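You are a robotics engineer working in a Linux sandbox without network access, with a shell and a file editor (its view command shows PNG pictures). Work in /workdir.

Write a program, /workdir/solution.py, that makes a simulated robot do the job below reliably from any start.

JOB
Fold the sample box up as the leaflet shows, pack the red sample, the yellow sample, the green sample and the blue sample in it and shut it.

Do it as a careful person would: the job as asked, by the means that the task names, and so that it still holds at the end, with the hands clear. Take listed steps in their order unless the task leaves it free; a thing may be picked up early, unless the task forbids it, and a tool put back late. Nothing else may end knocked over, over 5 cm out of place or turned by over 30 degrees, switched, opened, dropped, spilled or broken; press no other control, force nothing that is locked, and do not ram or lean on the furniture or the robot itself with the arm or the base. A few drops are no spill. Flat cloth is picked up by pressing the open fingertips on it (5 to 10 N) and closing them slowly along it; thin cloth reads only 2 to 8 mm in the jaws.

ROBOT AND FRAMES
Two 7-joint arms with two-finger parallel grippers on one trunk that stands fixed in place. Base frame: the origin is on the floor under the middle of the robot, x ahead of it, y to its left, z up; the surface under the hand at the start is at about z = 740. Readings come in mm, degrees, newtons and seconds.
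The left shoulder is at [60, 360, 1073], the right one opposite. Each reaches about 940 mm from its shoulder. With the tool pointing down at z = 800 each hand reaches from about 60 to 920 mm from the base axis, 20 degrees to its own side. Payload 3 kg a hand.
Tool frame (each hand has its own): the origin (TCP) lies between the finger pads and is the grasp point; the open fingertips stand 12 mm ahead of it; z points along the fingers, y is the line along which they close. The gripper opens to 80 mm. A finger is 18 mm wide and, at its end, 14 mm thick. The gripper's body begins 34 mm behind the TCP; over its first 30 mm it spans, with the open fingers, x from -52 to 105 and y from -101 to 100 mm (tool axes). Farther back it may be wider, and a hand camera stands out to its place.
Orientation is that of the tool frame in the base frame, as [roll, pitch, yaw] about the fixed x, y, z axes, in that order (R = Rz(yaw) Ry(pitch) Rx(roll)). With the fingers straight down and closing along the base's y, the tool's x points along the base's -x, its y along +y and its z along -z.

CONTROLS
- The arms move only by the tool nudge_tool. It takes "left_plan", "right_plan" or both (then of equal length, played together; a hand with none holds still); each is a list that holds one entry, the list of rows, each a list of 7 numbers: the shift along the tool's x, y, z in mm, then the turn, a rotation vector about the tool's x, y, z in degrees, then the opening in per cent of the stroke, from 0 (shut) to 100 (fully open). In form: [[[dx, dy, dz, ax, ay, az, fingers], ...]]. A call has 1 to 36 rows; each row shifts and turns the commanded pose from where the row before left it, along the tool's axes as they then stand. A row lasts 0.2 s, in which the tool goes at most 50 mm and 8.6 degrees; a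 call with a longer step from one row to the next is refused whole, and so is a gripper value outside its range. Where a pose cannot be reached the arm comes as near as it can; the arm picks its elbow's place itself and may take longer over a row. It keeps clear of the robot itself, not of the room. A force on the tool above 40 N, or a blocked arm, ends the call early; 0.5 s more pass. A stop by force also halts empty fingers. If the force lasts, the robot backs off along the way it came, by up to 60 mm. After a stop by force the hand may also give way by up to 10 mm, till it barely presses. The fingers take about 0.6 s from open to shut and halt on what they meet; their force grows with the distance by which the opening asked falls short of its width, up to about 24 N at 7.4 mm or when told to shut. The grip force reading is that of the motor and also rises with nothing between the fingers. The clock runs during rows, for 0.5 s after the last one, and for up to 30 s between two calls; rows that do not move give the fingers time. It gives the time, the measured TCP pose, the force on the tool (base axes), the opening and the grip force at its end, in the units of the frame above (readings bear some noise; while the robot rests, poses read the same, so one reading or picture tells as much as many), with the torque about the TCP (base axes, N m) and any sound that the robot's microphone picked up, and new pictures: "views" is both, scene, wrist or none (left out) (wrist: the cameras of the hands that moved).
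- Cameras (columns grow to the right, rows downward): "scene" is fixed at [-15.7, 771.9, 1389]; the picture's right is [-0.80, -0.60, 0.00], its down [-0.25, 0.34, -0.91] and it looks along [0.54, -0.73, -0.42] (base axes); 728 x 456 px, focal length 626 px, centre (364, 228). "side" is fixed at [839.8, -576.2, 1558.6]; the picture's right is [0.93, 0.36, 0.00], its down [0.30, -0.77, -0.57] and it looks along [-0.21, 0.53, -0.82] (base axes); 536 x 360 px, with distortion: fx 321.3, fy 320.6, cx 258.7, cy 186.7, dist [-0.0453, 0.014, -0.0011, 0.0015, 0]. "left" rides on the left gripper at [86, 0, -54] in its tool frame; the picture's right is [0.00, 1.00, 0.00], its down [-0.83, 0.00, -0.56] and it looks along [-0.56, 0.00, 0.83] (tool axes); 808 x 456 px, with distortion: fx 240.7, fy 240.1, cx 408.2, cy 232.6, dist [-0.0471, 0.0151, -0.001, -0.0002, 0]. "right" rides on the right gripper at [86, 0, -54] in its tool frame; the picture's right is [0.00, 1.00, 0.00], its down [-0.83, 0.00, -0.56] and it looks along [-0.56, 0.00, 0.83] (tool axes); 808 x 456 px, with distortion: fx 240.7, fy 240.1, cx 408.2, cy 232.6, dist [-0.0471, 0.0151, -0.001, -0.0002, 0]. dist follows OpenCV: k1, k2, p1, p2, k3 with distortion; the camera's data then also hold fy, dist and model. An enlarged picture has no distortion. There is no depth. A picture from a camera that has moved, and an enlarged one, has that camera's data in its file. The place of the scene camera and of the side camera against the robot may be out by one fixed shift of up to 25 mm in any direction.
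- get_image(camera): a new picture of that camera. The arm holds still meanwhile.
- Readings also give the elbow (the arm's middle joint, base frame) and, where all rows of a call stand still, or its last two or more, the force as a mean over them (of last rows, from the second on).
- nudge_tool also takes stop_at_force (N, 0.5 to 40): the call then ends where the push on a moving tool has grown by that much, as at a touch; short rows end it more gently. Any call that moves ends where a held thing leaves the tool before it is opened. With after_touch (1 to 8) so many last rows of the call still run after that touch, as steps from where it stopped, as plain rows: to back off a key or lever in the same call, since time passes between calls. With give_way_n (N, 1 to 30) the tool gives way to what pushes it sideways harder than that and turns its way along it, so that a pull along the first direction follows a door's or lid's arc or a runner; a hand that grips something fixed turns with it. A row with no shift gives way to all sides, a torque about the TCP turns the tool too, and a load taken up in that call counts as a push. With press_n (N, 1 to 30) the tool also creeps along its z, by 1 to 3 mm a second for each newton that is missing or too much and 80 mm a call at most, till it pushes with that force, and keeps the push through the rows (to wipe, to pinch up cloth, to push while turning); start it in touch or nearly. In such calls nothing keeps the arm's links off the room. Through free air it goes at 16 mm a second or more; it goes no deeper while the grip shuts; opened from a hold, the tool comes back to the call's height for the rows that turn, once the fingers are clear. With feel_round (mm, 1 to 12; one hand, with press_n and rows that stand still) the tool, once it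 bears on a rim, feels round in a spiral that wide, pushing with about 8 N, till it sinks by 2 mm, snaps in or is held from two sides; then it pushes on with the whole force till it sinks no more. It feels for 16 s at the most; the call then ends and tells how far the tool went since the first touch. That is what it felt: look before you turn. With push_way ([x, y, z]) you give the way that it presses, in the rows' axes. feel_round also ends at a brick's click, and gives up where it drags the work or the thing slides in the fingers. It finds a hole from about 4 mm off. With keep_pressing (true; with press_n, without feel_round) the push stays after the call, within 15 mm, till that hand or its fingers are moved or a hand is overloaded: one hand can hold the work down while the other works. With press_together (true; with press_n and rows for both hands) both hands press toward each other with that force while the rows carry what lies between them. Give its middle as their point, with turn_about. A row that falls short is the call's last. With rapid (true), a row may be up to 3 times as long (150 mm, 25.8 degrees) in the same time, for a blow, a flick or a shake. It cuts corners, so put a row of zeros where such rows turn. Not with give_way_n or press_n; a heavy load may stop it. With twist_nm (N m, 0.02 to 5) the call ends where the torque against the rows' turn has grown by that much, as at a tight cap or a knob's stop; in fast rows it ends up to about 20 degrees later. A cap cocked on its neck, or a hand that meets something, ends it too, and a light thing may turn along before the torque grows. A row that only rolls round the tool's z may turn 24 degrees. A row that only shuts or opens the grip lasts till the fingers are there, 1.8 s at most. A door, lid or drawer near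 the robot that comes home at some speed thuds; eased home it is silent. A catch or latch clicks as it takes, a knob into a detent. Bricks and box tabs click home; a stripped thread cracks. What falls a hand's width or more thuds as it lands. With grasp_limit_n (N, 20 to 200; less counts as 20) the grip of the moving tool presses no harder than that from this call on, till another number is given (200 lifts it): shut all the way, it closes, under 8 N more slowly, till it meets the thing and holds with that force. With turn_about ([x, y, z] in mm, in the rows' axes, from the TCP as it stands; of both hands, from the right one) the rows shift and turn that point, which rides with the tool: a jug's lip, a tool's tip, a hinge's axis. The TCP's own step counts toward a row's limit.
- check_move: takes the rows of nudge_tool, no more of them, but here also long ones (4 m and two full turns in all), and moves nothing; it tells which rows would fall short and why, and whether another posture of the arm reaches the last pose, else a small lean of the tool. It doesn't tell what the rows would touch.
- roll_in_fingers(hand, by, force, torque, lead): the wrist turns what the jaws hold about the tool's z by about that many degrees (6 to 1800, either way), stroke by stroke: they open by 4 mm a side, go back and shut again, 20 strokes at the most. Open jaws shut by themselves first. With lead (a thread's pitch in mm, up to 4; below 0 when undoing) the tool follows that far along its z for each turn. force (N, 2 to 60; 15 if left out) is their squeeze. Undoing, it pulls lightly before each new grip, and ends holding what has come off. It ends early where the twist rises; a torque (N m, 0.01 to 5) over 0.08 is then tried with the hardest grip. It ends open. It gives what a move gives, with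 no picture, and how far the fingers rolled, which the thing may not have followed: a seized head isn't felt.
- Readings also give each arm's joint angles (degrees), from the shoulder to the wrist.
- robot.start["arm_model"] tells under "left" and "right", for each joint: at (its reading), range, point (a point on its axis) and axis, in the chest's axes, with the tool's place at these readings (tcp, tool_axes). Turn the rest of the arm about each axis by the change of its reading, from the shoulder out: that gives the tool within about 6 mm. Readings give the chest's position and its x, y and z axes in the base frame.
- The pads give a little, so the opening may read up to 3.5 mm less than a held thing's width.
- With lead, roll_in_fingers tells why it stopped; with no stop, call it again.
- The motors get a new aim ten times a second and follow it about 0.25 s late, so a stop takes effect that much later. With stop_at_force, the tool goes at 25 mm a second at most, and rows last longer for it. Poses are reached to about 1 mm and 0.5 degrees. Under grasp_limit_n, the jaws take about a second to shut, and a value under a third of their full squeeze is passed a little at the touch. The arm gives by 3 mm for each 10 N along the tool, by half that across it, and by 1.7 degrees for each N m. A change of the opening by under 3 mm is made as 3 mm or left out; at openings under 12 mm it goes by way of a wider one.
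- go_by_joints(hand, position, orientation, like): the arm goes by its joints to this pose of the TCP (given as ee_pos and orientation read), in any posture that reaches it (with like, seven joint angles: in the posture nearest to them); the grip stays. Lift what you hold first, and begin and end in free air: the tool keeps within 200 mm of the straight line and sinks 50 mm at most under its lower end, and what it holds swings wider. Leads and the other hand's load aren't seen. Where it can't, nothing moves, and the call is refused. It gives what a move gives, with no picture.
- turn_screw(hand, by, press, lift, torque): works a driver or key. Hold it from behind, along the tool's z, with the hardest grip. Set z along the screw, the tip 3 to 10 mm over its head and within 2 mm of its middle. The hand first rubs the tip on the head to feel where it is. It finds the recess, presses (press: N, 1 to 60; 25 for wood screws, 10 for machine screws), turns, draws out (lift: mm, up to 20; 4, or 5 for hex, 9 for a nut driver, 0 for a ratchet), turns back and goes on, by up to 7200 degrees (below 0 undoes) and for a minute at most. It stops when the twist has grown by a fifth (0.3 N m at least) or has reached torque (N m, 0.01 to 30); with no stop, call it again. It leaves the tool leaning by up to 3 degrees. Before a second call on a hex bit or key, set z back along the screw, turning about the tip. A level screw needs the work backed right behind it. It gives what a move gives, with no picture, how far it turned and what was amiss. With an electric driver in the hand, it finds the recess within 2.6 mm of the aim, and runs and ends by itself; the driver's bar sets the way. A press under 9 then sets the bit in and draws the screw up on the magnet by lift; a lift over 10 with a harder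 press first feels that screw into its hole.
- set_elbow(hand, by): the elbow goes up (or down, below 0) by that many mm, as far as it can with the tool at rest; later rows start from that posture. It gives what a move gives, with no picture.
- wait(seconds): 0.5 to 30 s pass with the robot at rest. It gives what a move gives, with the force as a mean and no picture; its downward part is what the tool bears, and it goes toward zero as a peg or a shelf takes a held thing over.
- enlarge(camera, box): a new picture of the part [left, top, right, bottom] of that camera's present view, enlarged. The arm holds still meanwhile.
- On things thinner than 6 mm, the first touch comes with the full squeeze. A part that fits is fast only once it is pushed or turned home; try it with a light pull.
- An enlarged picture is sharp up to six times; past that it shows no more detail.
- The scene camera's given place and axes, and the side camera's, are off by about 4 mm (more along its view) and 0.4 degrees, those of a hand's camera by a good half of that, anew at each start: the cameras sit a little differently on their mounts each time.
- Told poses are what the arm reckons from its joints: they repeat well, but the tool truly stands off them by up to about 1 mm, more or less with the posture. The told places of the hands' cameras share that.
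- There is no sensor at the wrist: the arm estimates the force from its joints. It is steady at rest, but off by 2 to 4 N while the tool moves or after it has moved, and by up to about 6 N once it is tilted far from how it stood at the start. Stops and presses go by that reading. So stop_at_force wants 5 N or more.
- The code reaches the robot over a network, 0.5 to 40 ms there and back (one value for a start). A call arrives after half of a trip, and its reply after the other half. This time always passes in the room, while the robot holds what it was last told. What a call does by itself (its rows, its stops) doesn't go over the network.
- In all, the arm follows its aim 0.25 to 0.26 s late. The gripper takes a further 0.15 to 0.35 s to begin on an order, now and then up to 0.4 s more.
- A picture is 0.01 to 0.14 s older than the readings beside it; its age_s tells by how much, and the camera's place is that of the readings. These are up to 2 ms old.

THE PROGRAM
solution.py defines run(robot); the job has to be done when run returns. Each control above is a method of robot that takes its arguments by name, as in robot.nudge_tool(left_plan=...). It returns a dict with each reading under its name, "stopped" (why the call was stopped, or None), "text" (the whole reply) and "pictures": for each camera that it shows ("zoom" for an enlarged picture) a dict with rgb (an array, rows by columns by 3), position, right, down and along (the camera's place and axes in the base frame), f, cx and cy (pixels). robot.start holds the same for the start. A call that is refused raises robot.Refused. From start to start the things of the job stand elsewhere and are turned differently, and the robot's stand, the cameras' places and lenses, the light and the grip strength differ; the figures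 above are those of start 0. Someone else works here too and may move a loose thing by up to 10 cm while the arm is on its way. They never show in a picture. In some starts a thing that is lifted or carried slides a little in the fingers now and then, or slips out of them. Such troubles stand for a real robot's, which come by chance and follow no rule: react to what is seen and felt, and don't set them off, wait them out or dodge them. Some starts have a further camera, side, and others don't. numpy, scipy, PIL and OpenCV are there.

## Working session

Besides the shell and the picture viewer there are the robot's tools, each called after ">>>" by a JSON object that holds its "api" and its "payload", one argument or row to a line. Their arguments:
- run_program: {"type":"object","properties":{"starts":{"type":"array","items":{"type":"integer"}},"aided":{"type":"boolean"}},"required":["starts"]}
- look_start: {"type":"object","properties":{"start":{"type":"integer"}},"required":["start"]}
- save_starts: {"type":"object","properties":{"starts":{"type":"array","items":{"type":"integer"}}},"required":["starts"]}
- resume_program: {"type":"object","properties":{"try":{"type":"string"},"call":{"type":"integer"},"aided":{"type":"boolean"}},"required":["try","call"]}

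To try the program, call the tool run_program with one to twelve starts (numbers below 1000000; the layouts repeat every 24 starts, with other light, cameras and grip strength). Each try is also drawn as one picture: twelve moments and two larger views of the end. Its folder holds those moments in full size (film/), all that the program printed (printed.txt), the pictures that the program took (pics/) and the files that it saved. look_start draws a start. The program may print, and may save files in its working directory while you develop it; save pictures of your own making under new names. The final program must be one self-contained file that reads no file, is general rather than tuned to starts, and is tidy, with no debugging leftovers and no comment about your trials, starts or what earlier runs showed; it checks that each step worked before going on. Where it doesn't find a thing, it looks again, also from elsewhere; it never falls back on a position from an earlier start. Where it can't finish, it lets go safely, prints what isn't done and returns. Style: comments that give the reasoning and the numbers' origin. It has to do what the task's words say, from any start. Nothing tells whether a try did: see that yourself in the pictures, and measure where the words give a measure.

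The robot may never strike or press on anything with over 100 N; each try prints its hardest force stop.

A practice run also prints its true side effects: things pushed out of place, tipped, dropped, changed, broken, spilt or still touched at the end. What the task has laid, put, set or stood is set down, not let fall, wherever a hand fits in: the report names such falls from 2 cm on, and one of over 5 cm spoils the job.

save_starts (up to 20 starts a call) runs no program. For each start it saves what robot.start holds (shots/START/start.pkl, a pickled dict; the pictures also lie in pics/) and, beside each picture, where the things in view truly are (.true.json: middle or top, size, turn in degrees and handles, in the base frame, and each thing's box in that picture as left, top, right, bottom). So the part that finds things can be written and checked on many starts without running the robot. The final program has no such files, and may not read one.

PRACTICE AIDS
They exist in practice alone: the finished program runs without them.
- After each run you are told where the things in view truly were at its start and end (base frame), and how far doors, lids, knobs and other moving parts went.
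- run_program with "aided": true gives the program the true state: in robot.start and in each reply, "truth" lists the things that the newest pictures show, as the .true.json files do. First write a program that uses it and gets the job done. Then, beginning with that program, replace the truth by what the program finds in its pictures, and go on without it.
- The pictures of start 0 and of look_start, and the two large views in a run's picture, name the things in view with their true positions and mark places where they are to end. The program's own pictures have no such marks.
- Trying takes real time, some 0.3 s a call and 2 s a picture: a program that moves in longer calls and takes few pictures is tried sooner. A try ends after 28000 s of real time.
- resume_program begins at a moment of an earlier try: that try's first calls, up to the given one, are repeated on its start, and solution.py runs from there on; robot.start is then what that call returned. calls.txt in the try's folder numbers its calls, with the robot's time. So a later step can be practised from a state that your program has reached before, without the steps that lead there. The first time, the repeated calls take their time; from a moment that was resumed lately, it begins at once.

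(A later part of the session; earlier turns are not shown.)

```bash
cd /workdir; ls; wc -l src/*
```

```text
__pycache__
all.sh
armfk.py
build.py
calls.py
core.py
dev.py
devlib.py
ed.py
guard.py
last.sh
lay.py
lib0.py
lib1.py
mk.sh
ortho.py
pics
refit.py
resee.py
runs
shots
showsee.py
solution.py
src
start0
steps.py
tools_list.py
v
wrap.txt
    11 src/00_head.py
    84 src/10_geometry.py
   166 src/20_box.py
    91 src/30_camera.py
   158 src/40_fit.py
   183 src/50_samples.py
    85 src/55_table.py
   249 src/60_rig.py
   238 src/65_plan.py
   161 src/70_look.py
   221 src/72_pack.py
   273 src/75_fold.py
   191 src/80_lid.py
    56 src/90_run.py
  2167 total
```

```bash
cd /workdir; cat src/00_head* src/10_geometry* src/65_plan*
```

```text
"""Fold the sample box, pack the four samples and shut the lid."""

import re
from contextlib import suppress
from itertools import product

import cv2
import numpy as np
from scipy import ndimage
from scipy.spatial.transform import Rotation

# ---------------------------------------------------------------------------
# Geometry helpers (mm and degrees throughout)
# ---------------------------------------------------------------------------

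X, Y, Z = np.eye(3)
DOWN = np.diag([-1.0, 1.0, -1.0])  # fingers straight down, closing along y


class Trouble(Exception):
    """A step could not be done."""


def vec(*parts):
    return np.array(parts, float)


def unit(v):
    v = np.asarray(v, float)
    return v / np.linalg.norm(v)


def cos_sin(deg):
    return np.cos(np.radians(deg)), np.sin(np.radians(deg))


def rot(axis, deg):
    x, y, z = unit(axis)
    k = np.array([[0, -z, y], [z, 0, -x], [-y, x, 0]])
    c, s = cos_sin(deg)
    return np.eye(3) + s * k + (1 - c) * k @ k


def wrap(deg, period=360.0):
    return (deg + period / 2) % period - period / 2


def tool(yaw, lean=0.0, toward=X):
    """Fingers down, turned by yaw, then the wrist leant toward a direction."""
    upright = rot(Z, yaw) @ DOWN
    return rot(np.cross(Z, toward), lean) @ upright if lean else upright


def lattice(*ranges):
    """Every combination of these values, one to a row."""
    return np.stack(np.meshgrid(*ranges), -1).reshape(-1, len(ranges))


def sweep(path, start, end, steps):
    """path(*values) at even steps after the start values up to the end."""
    start, end = np.atleast_1d(start), np.atleast_1d(end)
    return [path(*(start + (end - start) * k / steps)) for k in range(1, steps + 1)]


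class Solid:
    """A convex prism: an outline in its own x-y plane between two heights."""

    def __init__(self, outline, low, high):
        outline = np.array(outline, float)
        side = np.roll(outline, -1, 0) - outline
        if np.sum(outline[:, 0] * side[:, 1] - outline[:, 1] * side[:, 0]) < 0:
            outline = outline[::-1]
            side = np.roll(outline, -1, 0) - outline
        out = np.c_[side[:, 1], -side[:, 0]] / np.linalg.norm(side, axis=1)[:, None]
        self.outline = outline
        self.normals = np.vstack([Z, -Z, np.c_[out, np.zeros(len(out))]])
        self.offsets = np.r_[high, -low, np.sum(out * outline, 1)]
        self.cut = np.zeros(len(self.normals), bool)  # faces that are cut edges of card

    def holds(self, points):
        return np.all(points @ self.normals.T <= self.offsets, 1)

    def hit(self, eye, rays):
        """How far along each ray it is entered (inf: missed), and by which face."""
        speed = rays @ self.normals.T
        speed[np.abs(speed) < 1e-9] = 1e-9
        reach = (self.offsets - self.normals @ eye) / speed
        entering = np.where(speed < 0, reach, -np.inf)
        enter = entering.max(1)
        leave = np.where(speed > 0, reach, np.inf).min(1)
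        return np.where((enter < leave) & (enter > 0), enter, np.inf), entering.argmax(1)


def block(x0, x1, y0, y1, z0, z1):
    return Solid([(x0, y0), (x1, y0), (x1, y1), (x0, y1)], z0, z1)
# ---------------------------------------------------------------------------
# Planning how a sample is taken and where it is put
# ---------------------------------------------------------------------------

# Two rows of two. The 19 mm between the rows take a finger opened by 3 mm, and the
# rows keep clear of the inner wall (v = 64) and of the back ears.
SLOTS = {"red": (40, -23), "yellow": (40, 21), "green": (-40, -23), "blue": (-40, 21)}


class Grasp:
    """A way to take a sample, given in the sample's frame.

    The hand may lean about its closing line (pitch) or a little across it (roll), grip
    off the middle, or come askew or aside, so that the closing jaws bring the sample into line.
    """

    def __init__(self, endwise, flipped, pitch, roll, offset, askew, aside):
        yaw = 90 * endwise + 180 * flipped
        self.axes = rot(Z, yaw) @ rot(Y, pitch) @ rot(X, roll) @ DOWN
        # The walls are straight up to 20 mm; an end is solid only at the arch above them.
        self.point = vec(0, offset, 24) if endwise else vec(offset, 0, 20)
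        self.endwise, self.askew, self.aside = endwise, askew, aside
        self.size = SAMPLE_LENGTH if endwise else SAMPLE_WIDTH
        self.openings = (80,) if endwise or aside else (60,) if askew else (50, 38)
        # Only a plain grip with the palm nearly level fits into the box.
        self.packs = not (endwise or roll or offset or askew or aside) and abs(pitch) <= 10
        self.cost = (abs(pitch) + abs(askew)) / 10 + (abs(roll) + abs(aside)) / 5 + abs(offset) / 20 + 6 * endwise

    def held(self, sample):
        """The tool's pose with the sample in its jaws. Upside down, its arch lies low."""
        lower = 7 * (self.endwise and abs(wrap(sample.roll)) > 135)
        return sample.to_base(self.point - lower * Z), sample.axes @ self.axes

    def before(self, sample):
        position, axes = self.held(sample)
        axes = rot(Z, self.askew) @ axes
        return position + self.aside * axes[:, 1] * (1, 1, 0), axes

    def palm_is_clear(self):
        palm = lattice([-24, 0, 24], [-12, 0, 12], [-34]) @ self.axes.T + self.point
        return np.all((palm[:, 2] > SAMPLE_HEIGHT + 3) | (np.abs(palm[:, 0]) > SAMPLE_LENGTH / 2 + 3))


def make_grasps():
    pitches, rolls = range(-40, 41, 10), [-10, 0, 10]
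    ways = np.vstack([
        lattice([0], [0, 1], pitches, rolls, [-18, 0, 18], range(-40, 41, 20), [0]),
        lattice([1], [0, 1], pitches, rolls, [-6, 0, 6], [0], [0]),
        # The arm reaches furthest with the hand leaning by 45 degrees, and by a sample's very end.
        lattice([0], [0, 1], [-45, -36, 36, 45], [-5, 0, 5], [-27, 27], range(-50, 51, 10), [-16, 0, 16])])
    return sorted((g for g in (Grasp(*way) for way in ways) if g.palm_is_clear()), key=lambda g: g.cost)


GRASPS = make_grasps()
HAND_POINTS = np.vstack([
    lattice(np.linspace(-24, 24, 5), np.linspace(-100, 100, 21), [-34]),             # palm
    lattice([-32, 32], np.linspace(-102, 102, 9), [-55, -95]),                       # body
    lattice([-52], [-17, 0, 17], [-46, -80]),                                        # its plug
    lattice([74, 97], [-15, 0, 15], [-47]), lattice([112], [-15, 0, 15], [-68]),     # camera
    [(48 * c, 48 * s, z) for c, s in map(cos_sin, range(0, 360, 45)) for z in (-120, -170, -230)]])
BALL = 62 * np.array([(c * r, s * r, z) for c, s in map(cos_sin, range(0, 360, 45))
                      for r, z in ((1, 0), (0.7, -0.7))])


def finger_points(opening):
    """The outer faces of the fingers, which flare from 18 mm above the tip."""
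    profile = [(1, TIP), (7, TIP), (FINGER, TIP), (19, -14), (25, -22)]
    return np.array([(x, s * (opening / 2 + y), z) for y, z in profile for s in (-1, 1) for x in (-9, 0, 9)])


def wrist_centre(hand, position, axes):
    """From the arm model: 207 mm behind the TCP and 88 mm aside, toward the shoulder."""
    flange = position - 207 * axes[:, 2]
    toward = SHOULDER[hand] + 200 * Z - flange
    return flange + 88 * unit(toward - axes[:, 2] * (toward @ axes[:, 2]))


def arm_points(hand, position, axes, opening):
    wrist = wrist_centre(hand, position, axes)
    forearm = wrist + 130 * unit(SHOULDER[hand] + 200 * Z - wrist)
    return np.vstack([np.vstack([HAND_POINTS, finger_points(opening)]) @ axes.T + position,
                      wrist + BALL, forearm + BALL])


def stretch(hand, position, axes):
    """How far the wrist is from the shoulder; 715 mm with the arm straight."""
    return np.linalg.norm(wrist_centre(hand, position, axes) - SHOULDER[hand])


def within_reach(hand, position, axes):
    if not 320 < stretch(hand, position, axes) < 707:
        return False
    bearing = np.degrees(np.arctan2(*(position - SHOULDER[hand])[1::-1]))
    last_joint = lean_and_yaw(hand, axes)[1] - YAW_MIDDLE[hand] - bearing + (-22 if hand == "left" else 22)
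    return abs(last_joint) < 140


class Clearance:
    """Heights of all that a hand must miss, widened by a tight and by a roomy margin."""

    def __init__(self, table, box, samples):
        self.level = table.level
        loose = np.zeros(GRID.shape[:2], np.float32)
        for solid, axes, origin, _ in box.solids():
            low, high = solid.outline.min(0), solid.outline.max(0)
            points = lattice(np.arange(low[0], high[0] + 1, 3), np.arange(low[1], high[1] + 1, 3), [0])
            points = points[solid.holds(points)] @ axes.T + origin
            np.maximum.at(loose, cells(points), points[:, 2] + CARD / 2 - self.level)
        for sample in samples:
            points = sample.to_base(lattice(np.linspace(-35, 35, 25), np.linspace(-11, 11, 9), [SAMPLE_HEIGHT]))
            np.maximum.at(loose, cells(points), points[:, 2] - self.level)
        fixed = table.heights.astype(np.float32)
        self.tight, self.roomy = (np.maximum(cv2.dilate(loose, disc(near)), cv2.dilate(fixed, disc(far)))
                                  for near, far in ((4, 8), (12, 24)))

    def above(self, heights, points, gap):
        return np.all(points[:, 2] - self.level > heights[cells(points)] + gap)

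    def cost(self, hand, position, axes, opening):
        """0 with room and reach to spare, more if either is tight, None if the arm cannot stand there."""
        if not within_reach(hand, position, axes):
            return None
        points = arm_points(hand, position, axes, opening)
        if not self.above(self.tight, points, 2):
            return None
        return 3 * (not self.above(self.roomy, points, 2)) + 4 * (stretch(hand, position, axes) > 698)

    def passes(self, hand, position, axes, opening):
        """Whether the arm, and a sample that may hang in its jaws, go by with room to spare."""
        load = lattice(np.linspace(-40, 40, 9), np.linspace(-40, 40, 9), [-30]) + position
        return self.above(self.tight, np.vstack([arm_points(hand, position, axes, opening), load]), 10)


def holds_on(sample, clearance, grasps=GRASPS, enough=10):
    """The plainest ways to take a sample: (cost, hand, grasp, opening)."""
    ways = []
    for grasp in grasps:
        if len(ways) >= enough and grasp.cost > ways[enough - 1][0]:
            break
        for hand in HANDS:
            costs = [(clearance.cost(hand, *grasp.before(sample), opening), opening) for opening in grasp.openings]
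            costs = [(cost + 0.5 * (opening < 50), opening) for cost, opening in costs if cost is not None]
            if costs:
                cost, opening = min(costs)
                ways.append((cost + grasp.cost, hand, grasp, opening))
        ways.sort(key=lambda way: way[0])
    return ways[:enough]


def free_place(name, box, others):
    """The place in the box, nearest to a slot, where a sample and the fingers miss the others."""
    needs = np.vstack([lattice(np.linspace(-36, 36, 13), [-12, 0, 12], [0]),
                       lattice([-9, 0, 9], [-28, -20, 20, 28], [0])])

    def detour(place):
        return min(np.linalg.norm(place[:2] - slot) + 10 * (own != name) for own, slot in SLOTS.items()) + place[2]

    for u, v, yaw in sorted(lattice(range(-72, 73, 4), range(-47, 48, 4), [0, 90]), key=detour):
        place = Sample(box.to_base((u, v, CARD)), box["yaw"] + yaw)
        points = place.to_base(needs)
        if np.all(np.abs(box.from_base(points)[:, :2]) < (84, 60)) and not any(s.covers(points) for s in others):
            return place
    raise Trouble(f"no room in the box for the {name} sample")


def plan_into_box(sample, place, clearance):
    """Plans (hand, grasp, opening, target) that take a sample straight to its place."""
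    plans = []
    for cost, hand, grasp, opening in holds_on(sample, clearance, [g for g in GRASPS if g.packs]):
        for target in (Sample(place.foot, place.yaw + turn, 0, sample.roll) for turn in (0, 180)):
            if within_reach(hand, *grasp.held(target)):
                turn = np.diff([lean_and_yaw(hand, grasp.held(s)[1])[1] for s in (sample, target)])[0]
                plans.append((cost + abs(turn) / 180, (hand, grasp, opening, target)))
    return [plan for _, plan in sorted(plans, key=lambda p: p[0])]


def plan_to_park(sample, table, clearance, busy):
    """Plans that set a sample down outside the busy area, best where the right hand can pack it."""
    ways = holds_on(sample, clearance)
    free = ~busy & (clearance.roomy < CARD / 2)
    upright = [grasp for grasp in GRASPS if grasp.cost == 0]
    footprint = lattice(np.linspace(-36, 36, 7), [-12, 0, 12], [0])
    spots = []
    for x, y, yaw in lattice(np.arange(table.edge + 25, table.edge + 420, 15),
                             np.arange(table.left_end - 25, table.left_end - 420, -15), range(0, 180, 30)):
        spot = Sample((x, y, table.level), yaw)
        corners = spot.to_base(footprint)
        if ways and free[cells(corners)].all() and all(table.holds(c, 12) for c in corners[[0, 2, -3, -1]]):
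            again = [cost + 4 * (hand == "left") for hand in HANDS for grasp in upright
                     for cost in [clearance.cost(hand, *grasp.held(spot), 50)] if cost is not None]
            spots.append((min(again, default=7) + np.linalg.norm(spot.foot - sample.foot) / 150, spot))
    plans = []
    for spot_cost, spot in sorted(spots, key=lambda s: s[0]):
        for cost, hand, grasp, opening in ways:
            for target in (Sample(spot.foot, spot.yaw + turn, 0, sample.roll) for turn in (0, 180)):
                room = clearance.cost(hand, *grasp.held(target), opening)
                if room is not None:
                    plans.append((cost + spot_cost + room, (hand, grasp, opening, target)))
        if len(plans) > 60:
            break
    return [plan for _, plan in sorted(plans, key=lambda p: p[0])]


def busy_area(start, work, margin=8):
    """Cells that the blank sweeps on its way to the work place, or fingers visit there."""
    blank = lattice(np.arange(-140, 141, 3), np.arange(-290, 173, 3), [0])
    blank = blank[in_blank(blank)]
    busy = np.zeros(GRID.shape[:2], bool)
    for f in np.linspace(0, 1, 12):
        busy[cells(start.changed({k: start[k] + f * (work[k] - start[k]) for k in "xy"}).to_base(blank))] = True
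        busy[cells(work.changed({"yaw": f * start["yaw"]}).to_base(blank))] = True
    u, v, _ = np.moveaxis(work.from_base(np.dstack([GRID, GRID[..., 0]])), -1, 0)
    busy |= (np.abs(u) < 260) & (v < -30)    # the sides' and wings' work
    busy |= (np.abs(u) < 140) & (v < 125)    # the ears'
    busy |= (np.abs(u) < 12) & (v < 206)     # the inner wall's
    return ndimage.binary_dilation(busy, disc(margin))


def in_the_way(sample, busy):
    return busy[cells(sample.to_base(lattice(np.linspace(-36, 36, 7), [-12, 12], [0])))].any()


def choose_work_place(table, box, samples):
    """Where to fold: square to the robot, in reach of both arms and with room all round.

    The far wing is out of reach beyond x = 620. The hands stand out 260 mm past the
    middle at the front wall, the fingers 330 mm at the lid, and beyond y = -215 the left
    arm nears its full stretch. Within that, as few samples as may be should need moving.
    """
    x = np.clip(table.edge + 70, 595, 620)
    high = min(table.left_end - 260, -150)
    low = min(high, max(table.right_end + 330, -215))

    def bother(work):
        busy = busy_area(box, work)
        return sum(in_the_way(sample, busy) for sample in samples) + abs(work["y"] + 170) / 200

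    return min((box.changed({"x": x, "y": y, "yaw": 0.0}) for y in np.linspace(low, high, 5)), key=bother)
```

```bash
cd /workdir; cat src/72_pack* src/50_samples*
```

```text
# ---------------------------------------------------------------------------
# Moving the samples
# ---------------------------------------------------------------------------

class Job:
    """All that is known of the table and the samples."""

    def __init__(self, robot):
        self.rig = Rig(robot)
        self.table = self.work = None
        self.samples = {}

    def others(self, name):
        return [sample for other, sample in self.samples.items() if other != name]

    def clearance(self, without=None):
        return Clearance(self.table, self.rig.box, self.others(without))

    def is_packed(self, name):
        """Within the walls, and low enough for the lid."""
        points = self.rig.box.from_base(self.samples[name].faces())
        return np.all(np.abs(points) < (HALF_U + 3, HALF_V, WALL))

    def box_is_empty(self):
        return not any(self.is_packed(name) for name in HUES)

    def see(self, name, views, near=None):
        """Update a sample from these views. Returns whether it was found."""
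        def plausible(foot):
            """On the job's own table, short of the tray of pots at its right end."""
            return (self.table.holds(foot, -25) and foot[1] > self.table.right_end + 30
                    and (near is None or np.linalg.norm((foot - near)[:2]) < 140))

        found = find_sample(name, views, self.rig.box, self.table.level, plausible)
        if found:
            self.samples[name] = found
        return found is not None


def stand_aside(rig, hand):
    """Out of the other hand's way, wherever on the table that works."""
    side = 1 if hand == "left" else -1
    rig.rise(hand, HIGH + 50)
    rig.hover(hand, rig.local(vec(440, side * 470, rig.box["z"] + HIGH + 50), DOWN), 0)
    rig.unwind(hand)


def search(job, name):
    """Look for a sample from above: round the box, then from place to place along the table."""
    rig, table = job.rig, job.table
    places = [(rig.box["x"] - 20, rig.box["y"] + 150, yaw) for yaw in (0, -90)]
    places += [(table.edge + x, table.left_end + y, yaw) for x, y, yaw in
               ((40, -90, 0), (40, -300, 0), (130, -200, 60), (130, -200, -60), (40, -500, 0))]
    views = []
    for x, y, yaw in places:
        hand = "right" if y < 50 else "left"
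        stand_aside(rig, OTHER[hand])
        rig.hover(hand, rig.local(vec(x, y, table.level + 300), tool(yaw), 80), 300, hold=1)
        views = [rig.view(hand)] + views[:1]
        if len(views) > 1 and (job.see(name, views) or job.see(name, views[:1])):
            return
    raise Trouble(f"the {name} sample is not to be seen")


def travel_height(hand, start, end, clearance, least):
    """The lowest height at which the hand, and a sample under it, miss everything on their way."""
    count = rows_needed(hand, start, end, 15, 10)
    for height in np.arange(least, 330, 20):
        ends = [(vec(*pose[0][:2], clearance.level + height), *pose[1:]) for pose in (start, end)]
        if all(clearance.passes(hand, *pose) for pose in between(hand, *ends, count)):
            return height
    return 330


def come_above(job, name, hand, grasp, opening):
    """Stand over a sample and see it from close by. Returns whether it still lies as planned for."""
    rig, planned = job.rig, job.samples[name]
    position, axes = grasp.before(planned)
    stand_aside(rig, OTHER[hand])
    height = travel_height(hand, rig.aim[hand], (position, axes, opening), job.clearance(), 150)
    rig.hover(hand, rig.local(position, axes, 80), height)
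    views = []
    for above in (130, 65):
        rig.go(hand, rig.local(position + above * Z, axes, 80), step=25, hold=1)
        views.insert(0, rig.view(hand))
    if not (job.see(name, views, planned.foot) or job.see(name, views[:1], planned.foot)):
        rig.rise(hand, height)
        search(job, name)
        return False
    # A sample looks alike from either end; keep the end that the plan counts on.
    seen = job.samples[name]
    seen = job.samples[name] = seen.reversed() if abs(wrap(seen.yaw - planned.yaw)) > 90 else seen
    return np.linalg.norm(seen.foot - planned.foot) < 10 and seen.axes[:, 0] @ planned.axes[:, 0] > cos_sin(15)[0]


def bring(rig, hand, pose, clearance):
    """Carry the sample to this pose of the tool and lower it till it bears. Returns whether it is down."""
    width = rig.width(hand)
    height = travel_height(hand, (*rig.aim[hand][:2], width), (*pose, width), clearance, 40)
    position, axes, _ = waypoint = rig.local(*pose)
    rig.rise(hand, height, step=10, carrying=True)
    rig.hover(hand, waypoint, height, step=25, turn=6, hold=1, carrying=True)
    if np.all(np.abs(position[:2]) < (HALF_U, HALF_V)):
        glance(rig, [hand])
    if rig.width(hand) < SAMPLE_WIDTH - 9:
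        raise Slipped("the jaws are empty")
    rig.go(hand, (vec(*position[:2], min(height, position[2] + RIM + 10)), axes, None), step=10, carrying=True)
    rig.sync(hand)
    rig.go(hand, (position - 8 * Z, axes, None), step=4, stop_at_force=6, carrying=True)
    # Having slid in the fingers, it may touch a little early; on a wall or a neighbour, by 25 mm or more.
    return rig.at(hand)[2] < position[2] + 18


def carry(job, name, plan):
    """Take a sample and set it down at the plan's target, or else where it was. Returns whether it got there."""
    rig, (hand, grasp, opening, target) = job.rig, plan
    if not come_above(job, name, hand, grasp, opening):
        return False
    sample, clearance = job.samples[name], job.clearance(name)
    position, axes, _ = waypoint = rig.local(*grasp.before(sample), opening)
    rig.go(hand, (position + 55 * Z, axes, opening), hold=3)
    if rig.go(hand, waypoint, step=5, stop_at_force=10):
        raise Trouble("the fingers do not get down round it")
    rig.grip(hand, 0)
    width = rig.width(hand)
    if not -9 < width - grasp.size < 10 + abs(grasp.askew) / 2:
        raise Trouble("it is not in the jaws")
    for place in (target, sample):
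        if bring(rig, hand, grasp.held(place), clearance):
            break
    rig.grip(hand, min(80, rig.width(hand) + 8))
    rig.rise(hand, 110, step=12)
    job.samples[name] = place
    rig.grip(hand, 80)
    if not job.see(name, [rig.view(hand)], place.foot):
        search(job, name)
    return place is target


def move_sample(job, name, plan):
    """Carry a sample; if that goes wrong, find out where it is now. Returns whether it went well."""
    try:
        return carry(job, name, plan)
    except Trouble as trouble:
        print(f"moving the {name} sample: {trouble}")
    let_go(job.rig)
    job.rig.grip(plan[0], 80)
    if not job.see(name, [job.rig.view(plan[0])]):
        search(job, name)
    return False


def feasible(job, name, plans):
    """The first plan whose poses the arm itself says it reaches, or None."""
    rig, sample = job.rig, job.samples[name]
    for plan in plans[:8]:
        hand, grasp, opening, target = plan
        stand_aside(rig, OTHER[hand])
        route = [rig.local(position + above * Z, axes, opening)
                 for position, axes in (grasp.before(sample), grasp.held(target)) for above in (110, 0, 110)]
        if rig.reaches(hand, route):
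            return plan
    return None


def clear_the_way(job):
    """Set aside the samples that lie where the blank or the fingers will come."""
    tight, busy = (busy_area(job.rig.box, job.work, margin) for margin in (8, 16))
    for _ in range(10):
        names = [name for name, sample in job.samples.items() if in_the_way(sample, tight)]
        if not names:
            return
        for name in sorted(names, key=lambda name: -job.samples[name].foot[1]):
            plan = feasible(job, name, plan_to_park(job.samples[name], job.table, job.clearance(name), busy))
            if plan:
                move_sample(job, name, plan)
                break
    raise Trouble("a sample stays in the way")


def follow_samples(job, views):
    """Note the samples that have moved. From over the box, a place is good to a twelfth of its distance."""
    for name, known in list(job.samples.items()):
        doubt = np.linalg.norm(known.foot - job.rig.box.origin) / 12
        if job.see(name, views, known.foot) and np.linalg.norm(job.samples[name].foot - known.foot) < doubt:
            job.samples[name] = known


def make_way(job, name):
    """For a sample that cannot go straight into the box: put it somewhere better, or else its neighbour."""
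    box, foot = job.rig.box, job.samples[name].foot
    busy = np.zeros(GRID.shape[:2], bool)
    busy[cells(box.to_base(lattice(range(-115, 116, 2), range(-300, 96, 2), [0])))] = True
    distance = {other: np.linalg.norm(sample.foot - foot) for other, sample in job.samples.items()}
    for other in sorted(distance, key=distance.get):
        if distance[other] < 130 and not job.is_packed(other):
            plan = feasible(job, other, plan_to_park(job.samples[other], job.table, job.clearance(other), busy))
            if plan:
                move_sample(job, other, plan)
                return
            busy |= np.linalg.norm(GRID - foot[:2], axis=2) < 150
    search(job, name)


def pack(job, name):
    """Put a sample into the box. One that falls in is taken again and set down, if the fingers get at it."""
    rig, settled = job.rig, True
    for _ in range(10):
        if settled and job.is_packed(name):
            return
        place = free_place(name, rig.box, job.others(name))
        plan = feasible(job, name, plan_into_box(job.samples[name], place, job.clearance(name)))
        if plan:
            settled = move_sample(job, name, plan)
            follow_samples(job, inspect(rig, LEANING, HIGH))
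        elif job.is_packed(name):
            return
        else:
            make_way(job, name)
    if not job.is_packed(name):
        raise Trouble(f"packing the {name} sample")
# ---------------------------------------------------------------------------
# The samples: U-shaped covers, painted outside and grey inside
# ---------------------------------------------------------------------------

HUES = {"red": 355, "yellow": 47, "green": 141, "blue": 212}  # in packing order
SAMPLE_LENGTH, SAMPLE_WIDTH, SAMPLE_HEIGHT = 72.0, 25.0, 31.0
MIDDLE = SAMPLE_HEIGHT / 2 * Z


def make_shell():
    """A cover's painted faces as quadrilaterals: its walls and round back, then its rims."""
    half = [(30, 12.5, 0), (33, 12.2, 6), (34.5, 11.8, 21), (36, 8.5, 26.5), (36, 3, 30)]
    outer = np.array(half + [(x, -y, z) for x, y, z in reversed(half)])
    inner, other_end = outer * (1, 0.82, 0.92), vec(-1, 1, 1)
    ribs = [(inner * other_end, outer * other_end), (outer * other_end, outer), (outer, inner)]
    faces = [(a[k], b[k], b[k + 1], a[k + 1]) for a, b in ribs for k in range(len(outer) - 1)]
    faces += [(a * other_end, a, b, b * other_end) for a, b in ((inner[0], outer[0]), (outer[-1], inner[-1]))]
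    return np.array(faces)


SHELL = make_shell()


class Sample:
    """A sample's place: the middle of its foot in the base frame, and its long axis.

    One that has fallen may also slope along that axis and be rolled about it, both
    about its middle.
    """

    def __init__(self, foot, yaw, slope=0.0, roll=0.0):
        self.foot, self.yaw, self.slope, self.roll = np.asarray(foot, float), yaw, slope, roll
        self.axes = rot(Z, yaw) @ rot(Y, slope)

    def to_base(self, points):
        return (np.asarray(points, float) - MIDDLE) @ self.axes.T + MIDDLE + self.foot

    def covers(self, points):
        local = (points - self.foot) @ rot(Z, self.yaw)
        return np.any(np.all(np.abs(local[:, :2]) < (SAMPLE_LENGTH / 2 - 1, SAMPLE_WIDTH / 2 - 1), 1))

    def faces(self, grow=1.0):
        return self.to_base(MIDDLE + grow * (SHELL - MIDDLE) @ rot(X, self.roll).T)

    def outline(self, view, grow=1.0):
        return cv2.convexHull(view.project(self.faces(grow)).reshape(-1, 2).astype(np.float32))[:, 0]

    def moved(self, step):
        """Shifted along, across and up, then turned in yaw, slope and roll."""
        return Sample(self.foot + rot(Z, self.yaw) @ step[:3], *(step[3:] + (self.yaw, self.slope, self.roll)))

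    def reversed(self):
        """The same place, counted from the other end."""
        return Sample(self.foot, self.yaw + 180, -self.slope, -self.roll)


def paint_votes(view, name, box):
    """For each pixel, how well it suits this sample's paint and how well its lining, from -1 to 1.

    The limits part the paints from their look-alikes: the tan table and the brown cut
    edges (yellow), the pale green bench next door, and the floor, half as bright as blue.
    The lining has a tenth more blue than red, which card has not, even in shade.
    """
    hue, saturation, value = cv2.split(cv2.cvtColor(view.colour, cv2.COLOR_RGB2HSV))
    red, green, blue = cv2.split(view.colour)
    limits = {"red": (14, 0.35, 0.25), "yellow": (14, 0.48, 0.45), "green": (28, 0.33, 0.25), "blue": (14, 0.38, 0.55)}
    paints = {other: (np.abs(wrap(hue - HUES[other])) < spread) & (saturation > vivid) & (value > bright)
              for other, (spread, vivid, bright) in limits.items()}
    lining = (blue > 1.06 * red) & (blue > 1.02 * green) & (saturation < 0.33) & (value < 0.7)
    rays = view.rays(lattice(np.arange(2, view.width, 4), np.arange(2, view.height, 4)))
    standing = [solid for solid in box.solids() if solid[1][2, 2] < 0.95]
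    hand, wall = (np.kron(view.first_hit(rays, solids)[0].reshape(view.height // 4, -1) >= 0, np.ones((4, 4), bool))
                  for solids in (view.hands, standing))
    votes = np.full((view.height, view.width, 2), -1, np.float32)
    votes[np.any(list(paints.values()), 0) | (green < 0.42) | hand | wall] = 0
    votes[lining & ~hand] = (-0.5, 1)
    votes[paints[name]] = (1, -0.3)
    return votes


def votes_inside(votes, polygons):
    """The votes within these polygons, weighted by how much of each pixel they cover."""
    corners = np.reshape(polygons, (-1, 2))
    if not len(corners):
        return np.zeros((1, 1, 2))
    low = np.maximum(np.floor(corners.min(0)).astype(int) - 2, 0)
    high = np.minimum(np.ceil(corners.max(0)).astype(int) + 3, votes.shape[1::-1])
    if np.any(high <= low):
        return np.zeros((1, 1, 2))
    fine = 4  # drawn this much finer than the pixels
    cover = np.zeros(((high - low) * fine)[::-1], np.uint8)
    for polygon in np.round((np.asarray(polygons) - low + 0.5) * fine - 0.5).astype(np.int32):
        cv2.fillConvexPoly(cover, polygon, 255)
    cover = cv2.resize(cover, tuple(int(n) for n in high - low), interpolation=cv2.INTER_AREA)
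    return cover[..., None] / np.float32(255) * votes[low[1]:high[1], low[0]:high[0]]


def sample_score(sample, views, votes):
    """Paint is due where its outer faces show, lining where only inner ones do."""
    score, shell = 0.0, sample.faces()
    for view, v in zip(views, votes):
        faces = view.project(shell)
        one, other = faces[:, 2] - faces[:, 0], faces[:, 3] - faces[:, 1]
        paint, lining = votes_inside(v, faces[one[:, 0] * other[:, 1] > one[:, 1] * other[:, 0]]).sum((0, 1))
        score += paint - lining + votes_inside(v, faces)[..., 1].sum()
    return score


def likeness(sample, views, votes):
    """Share of the outline that looks as it should, less the paint just outside it."""
    area = spilt = 0.0
    for view, v in zip(views, votes):
        inner, outer = (votes_inside(v, [sample.outline(view, grow)])[..., 0] for grow in (1.0, 1.35))
        if inner.max() > 0 or view.sees([sample.foot + MIDDLE])[0]:
            area += cv2.contourArea(sample.outline(view))
            spilt += outer[outer > 0].sum() - inner[inner > 0].sum()
    return (sample_score(sample, views, votes) - 2 * spilt) / area if area else 0.0


def fit_sample(guesses, views, votes, floor, resting):
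    """Move and turn the best of these guesses until it explains the most pixels."""
    def rated(sample):
        gap = sample.faces()[..., 2].min() - floor(sample.foot)
        if resting or gap < 0:
            sample = sample.moved(vec(0, 0, -gap, 0, 0, 0))
        return sample_score(sample, views, votes), sample

    steps = np.diag([1.0, 1, 1, 2, 3, 5])[[0, 1, 3] if resting else range(6)]
    best = max(map(rated, guesses), key=lambda r: r[0])
    for size in (6, 3, 1.5, 0.7, 0.35):
        for _ in range(8):
            trial = max((rated(best[1].moved(s * size * step)) for step in steps for s in (-1, 1)),
                        key=lambda r: r[0])
            if trial[0] <= best[0]:
                break
            best = trial
    return best[1]


def paint_patches(views, votes, level, plausible):
    """Patches of paint, each as the foot of a sample on the table and the way up its line of sight."""
    patches = []
    for view, v in zip(views, votes):
        paint = cv2.dilate((v[..., 0] > 0).astype(np.uint8), np.ones((3, 3)))
        _, _, stats, middles = cv2.connectedComponentsWithStats(paint)
        eye = view.pose()[0]
        for area, ray in zip(stats[1:, cv2.CC_STAT_AREA], view.rays(middles)[1:]):
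            depth = (level + MIDDLE[2] - eye[2]) / ray[2]
            foot = eye + depth * ray - MIDDLE
            # Upside down, a sample shows little more paint than its thin rims.
            big = depth > 0 and area * (depth / view.focal[0]) ** 2 > 150
            if big and plausible(foot):
                patches.append((-area, foot, ray / ray[2]))
    patches.sort(key=lambda patch: patch[0])
    return [(foot, up) for k, (_, foot, up) in enumerate(patches)
            if all(np.linalg.norm(foot - larger[1]) > 20 for larger in patches[:k])][:4]


def find_sample(name, views, box, level, plausible):
    """The sample that fits this paint best at a plausible place, or None."""
    def floor(foot):
        return level + CARD * np.all(np.abs(box.from_base(foot)[:2]) < (HALF_U, HALF_V))

    def consider(guesses, resting, handicap):
        fit = fit_sample(guesses, views, votes, floor, resting)
        if plausible(fit.foot):
            rated.append((likeness(fit, views, votes) - handicap, fit))

    votes = [paint_votes(view, name, box) for view in views]
    patches, yaws = paint_patches(views, votes, level, plausible), range(0, 180, 20)
    # Half hidden by a finger or a wall, a sample still rates 0.35.
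    rated = [(0.3, None)]
    for foot, _ in patches:
        consider([Sample(foot, yaw) for yaw in yaws], True, 0.0)
    if max(rating for rating, _ in rated) < 0.8:
        # It may have fallen over, or onto something; only two views tell the height.
        for (foot, up), roll in product(patches, (0, 90, 180, 270)):
            if roll:
                consider([Sample(foot, yaw, 0, roll) for yaw in yaws], True, 0.06)
            if len(views) > 1:
                consider([Sample(foot + height * up, yaw, slope, roll) for height, yaw, slope
                          in product((15, 30), yaws, (-35, 0, 35))], False, 0.18)
    return max(rated, key=lambda r: r[0])[1]
```

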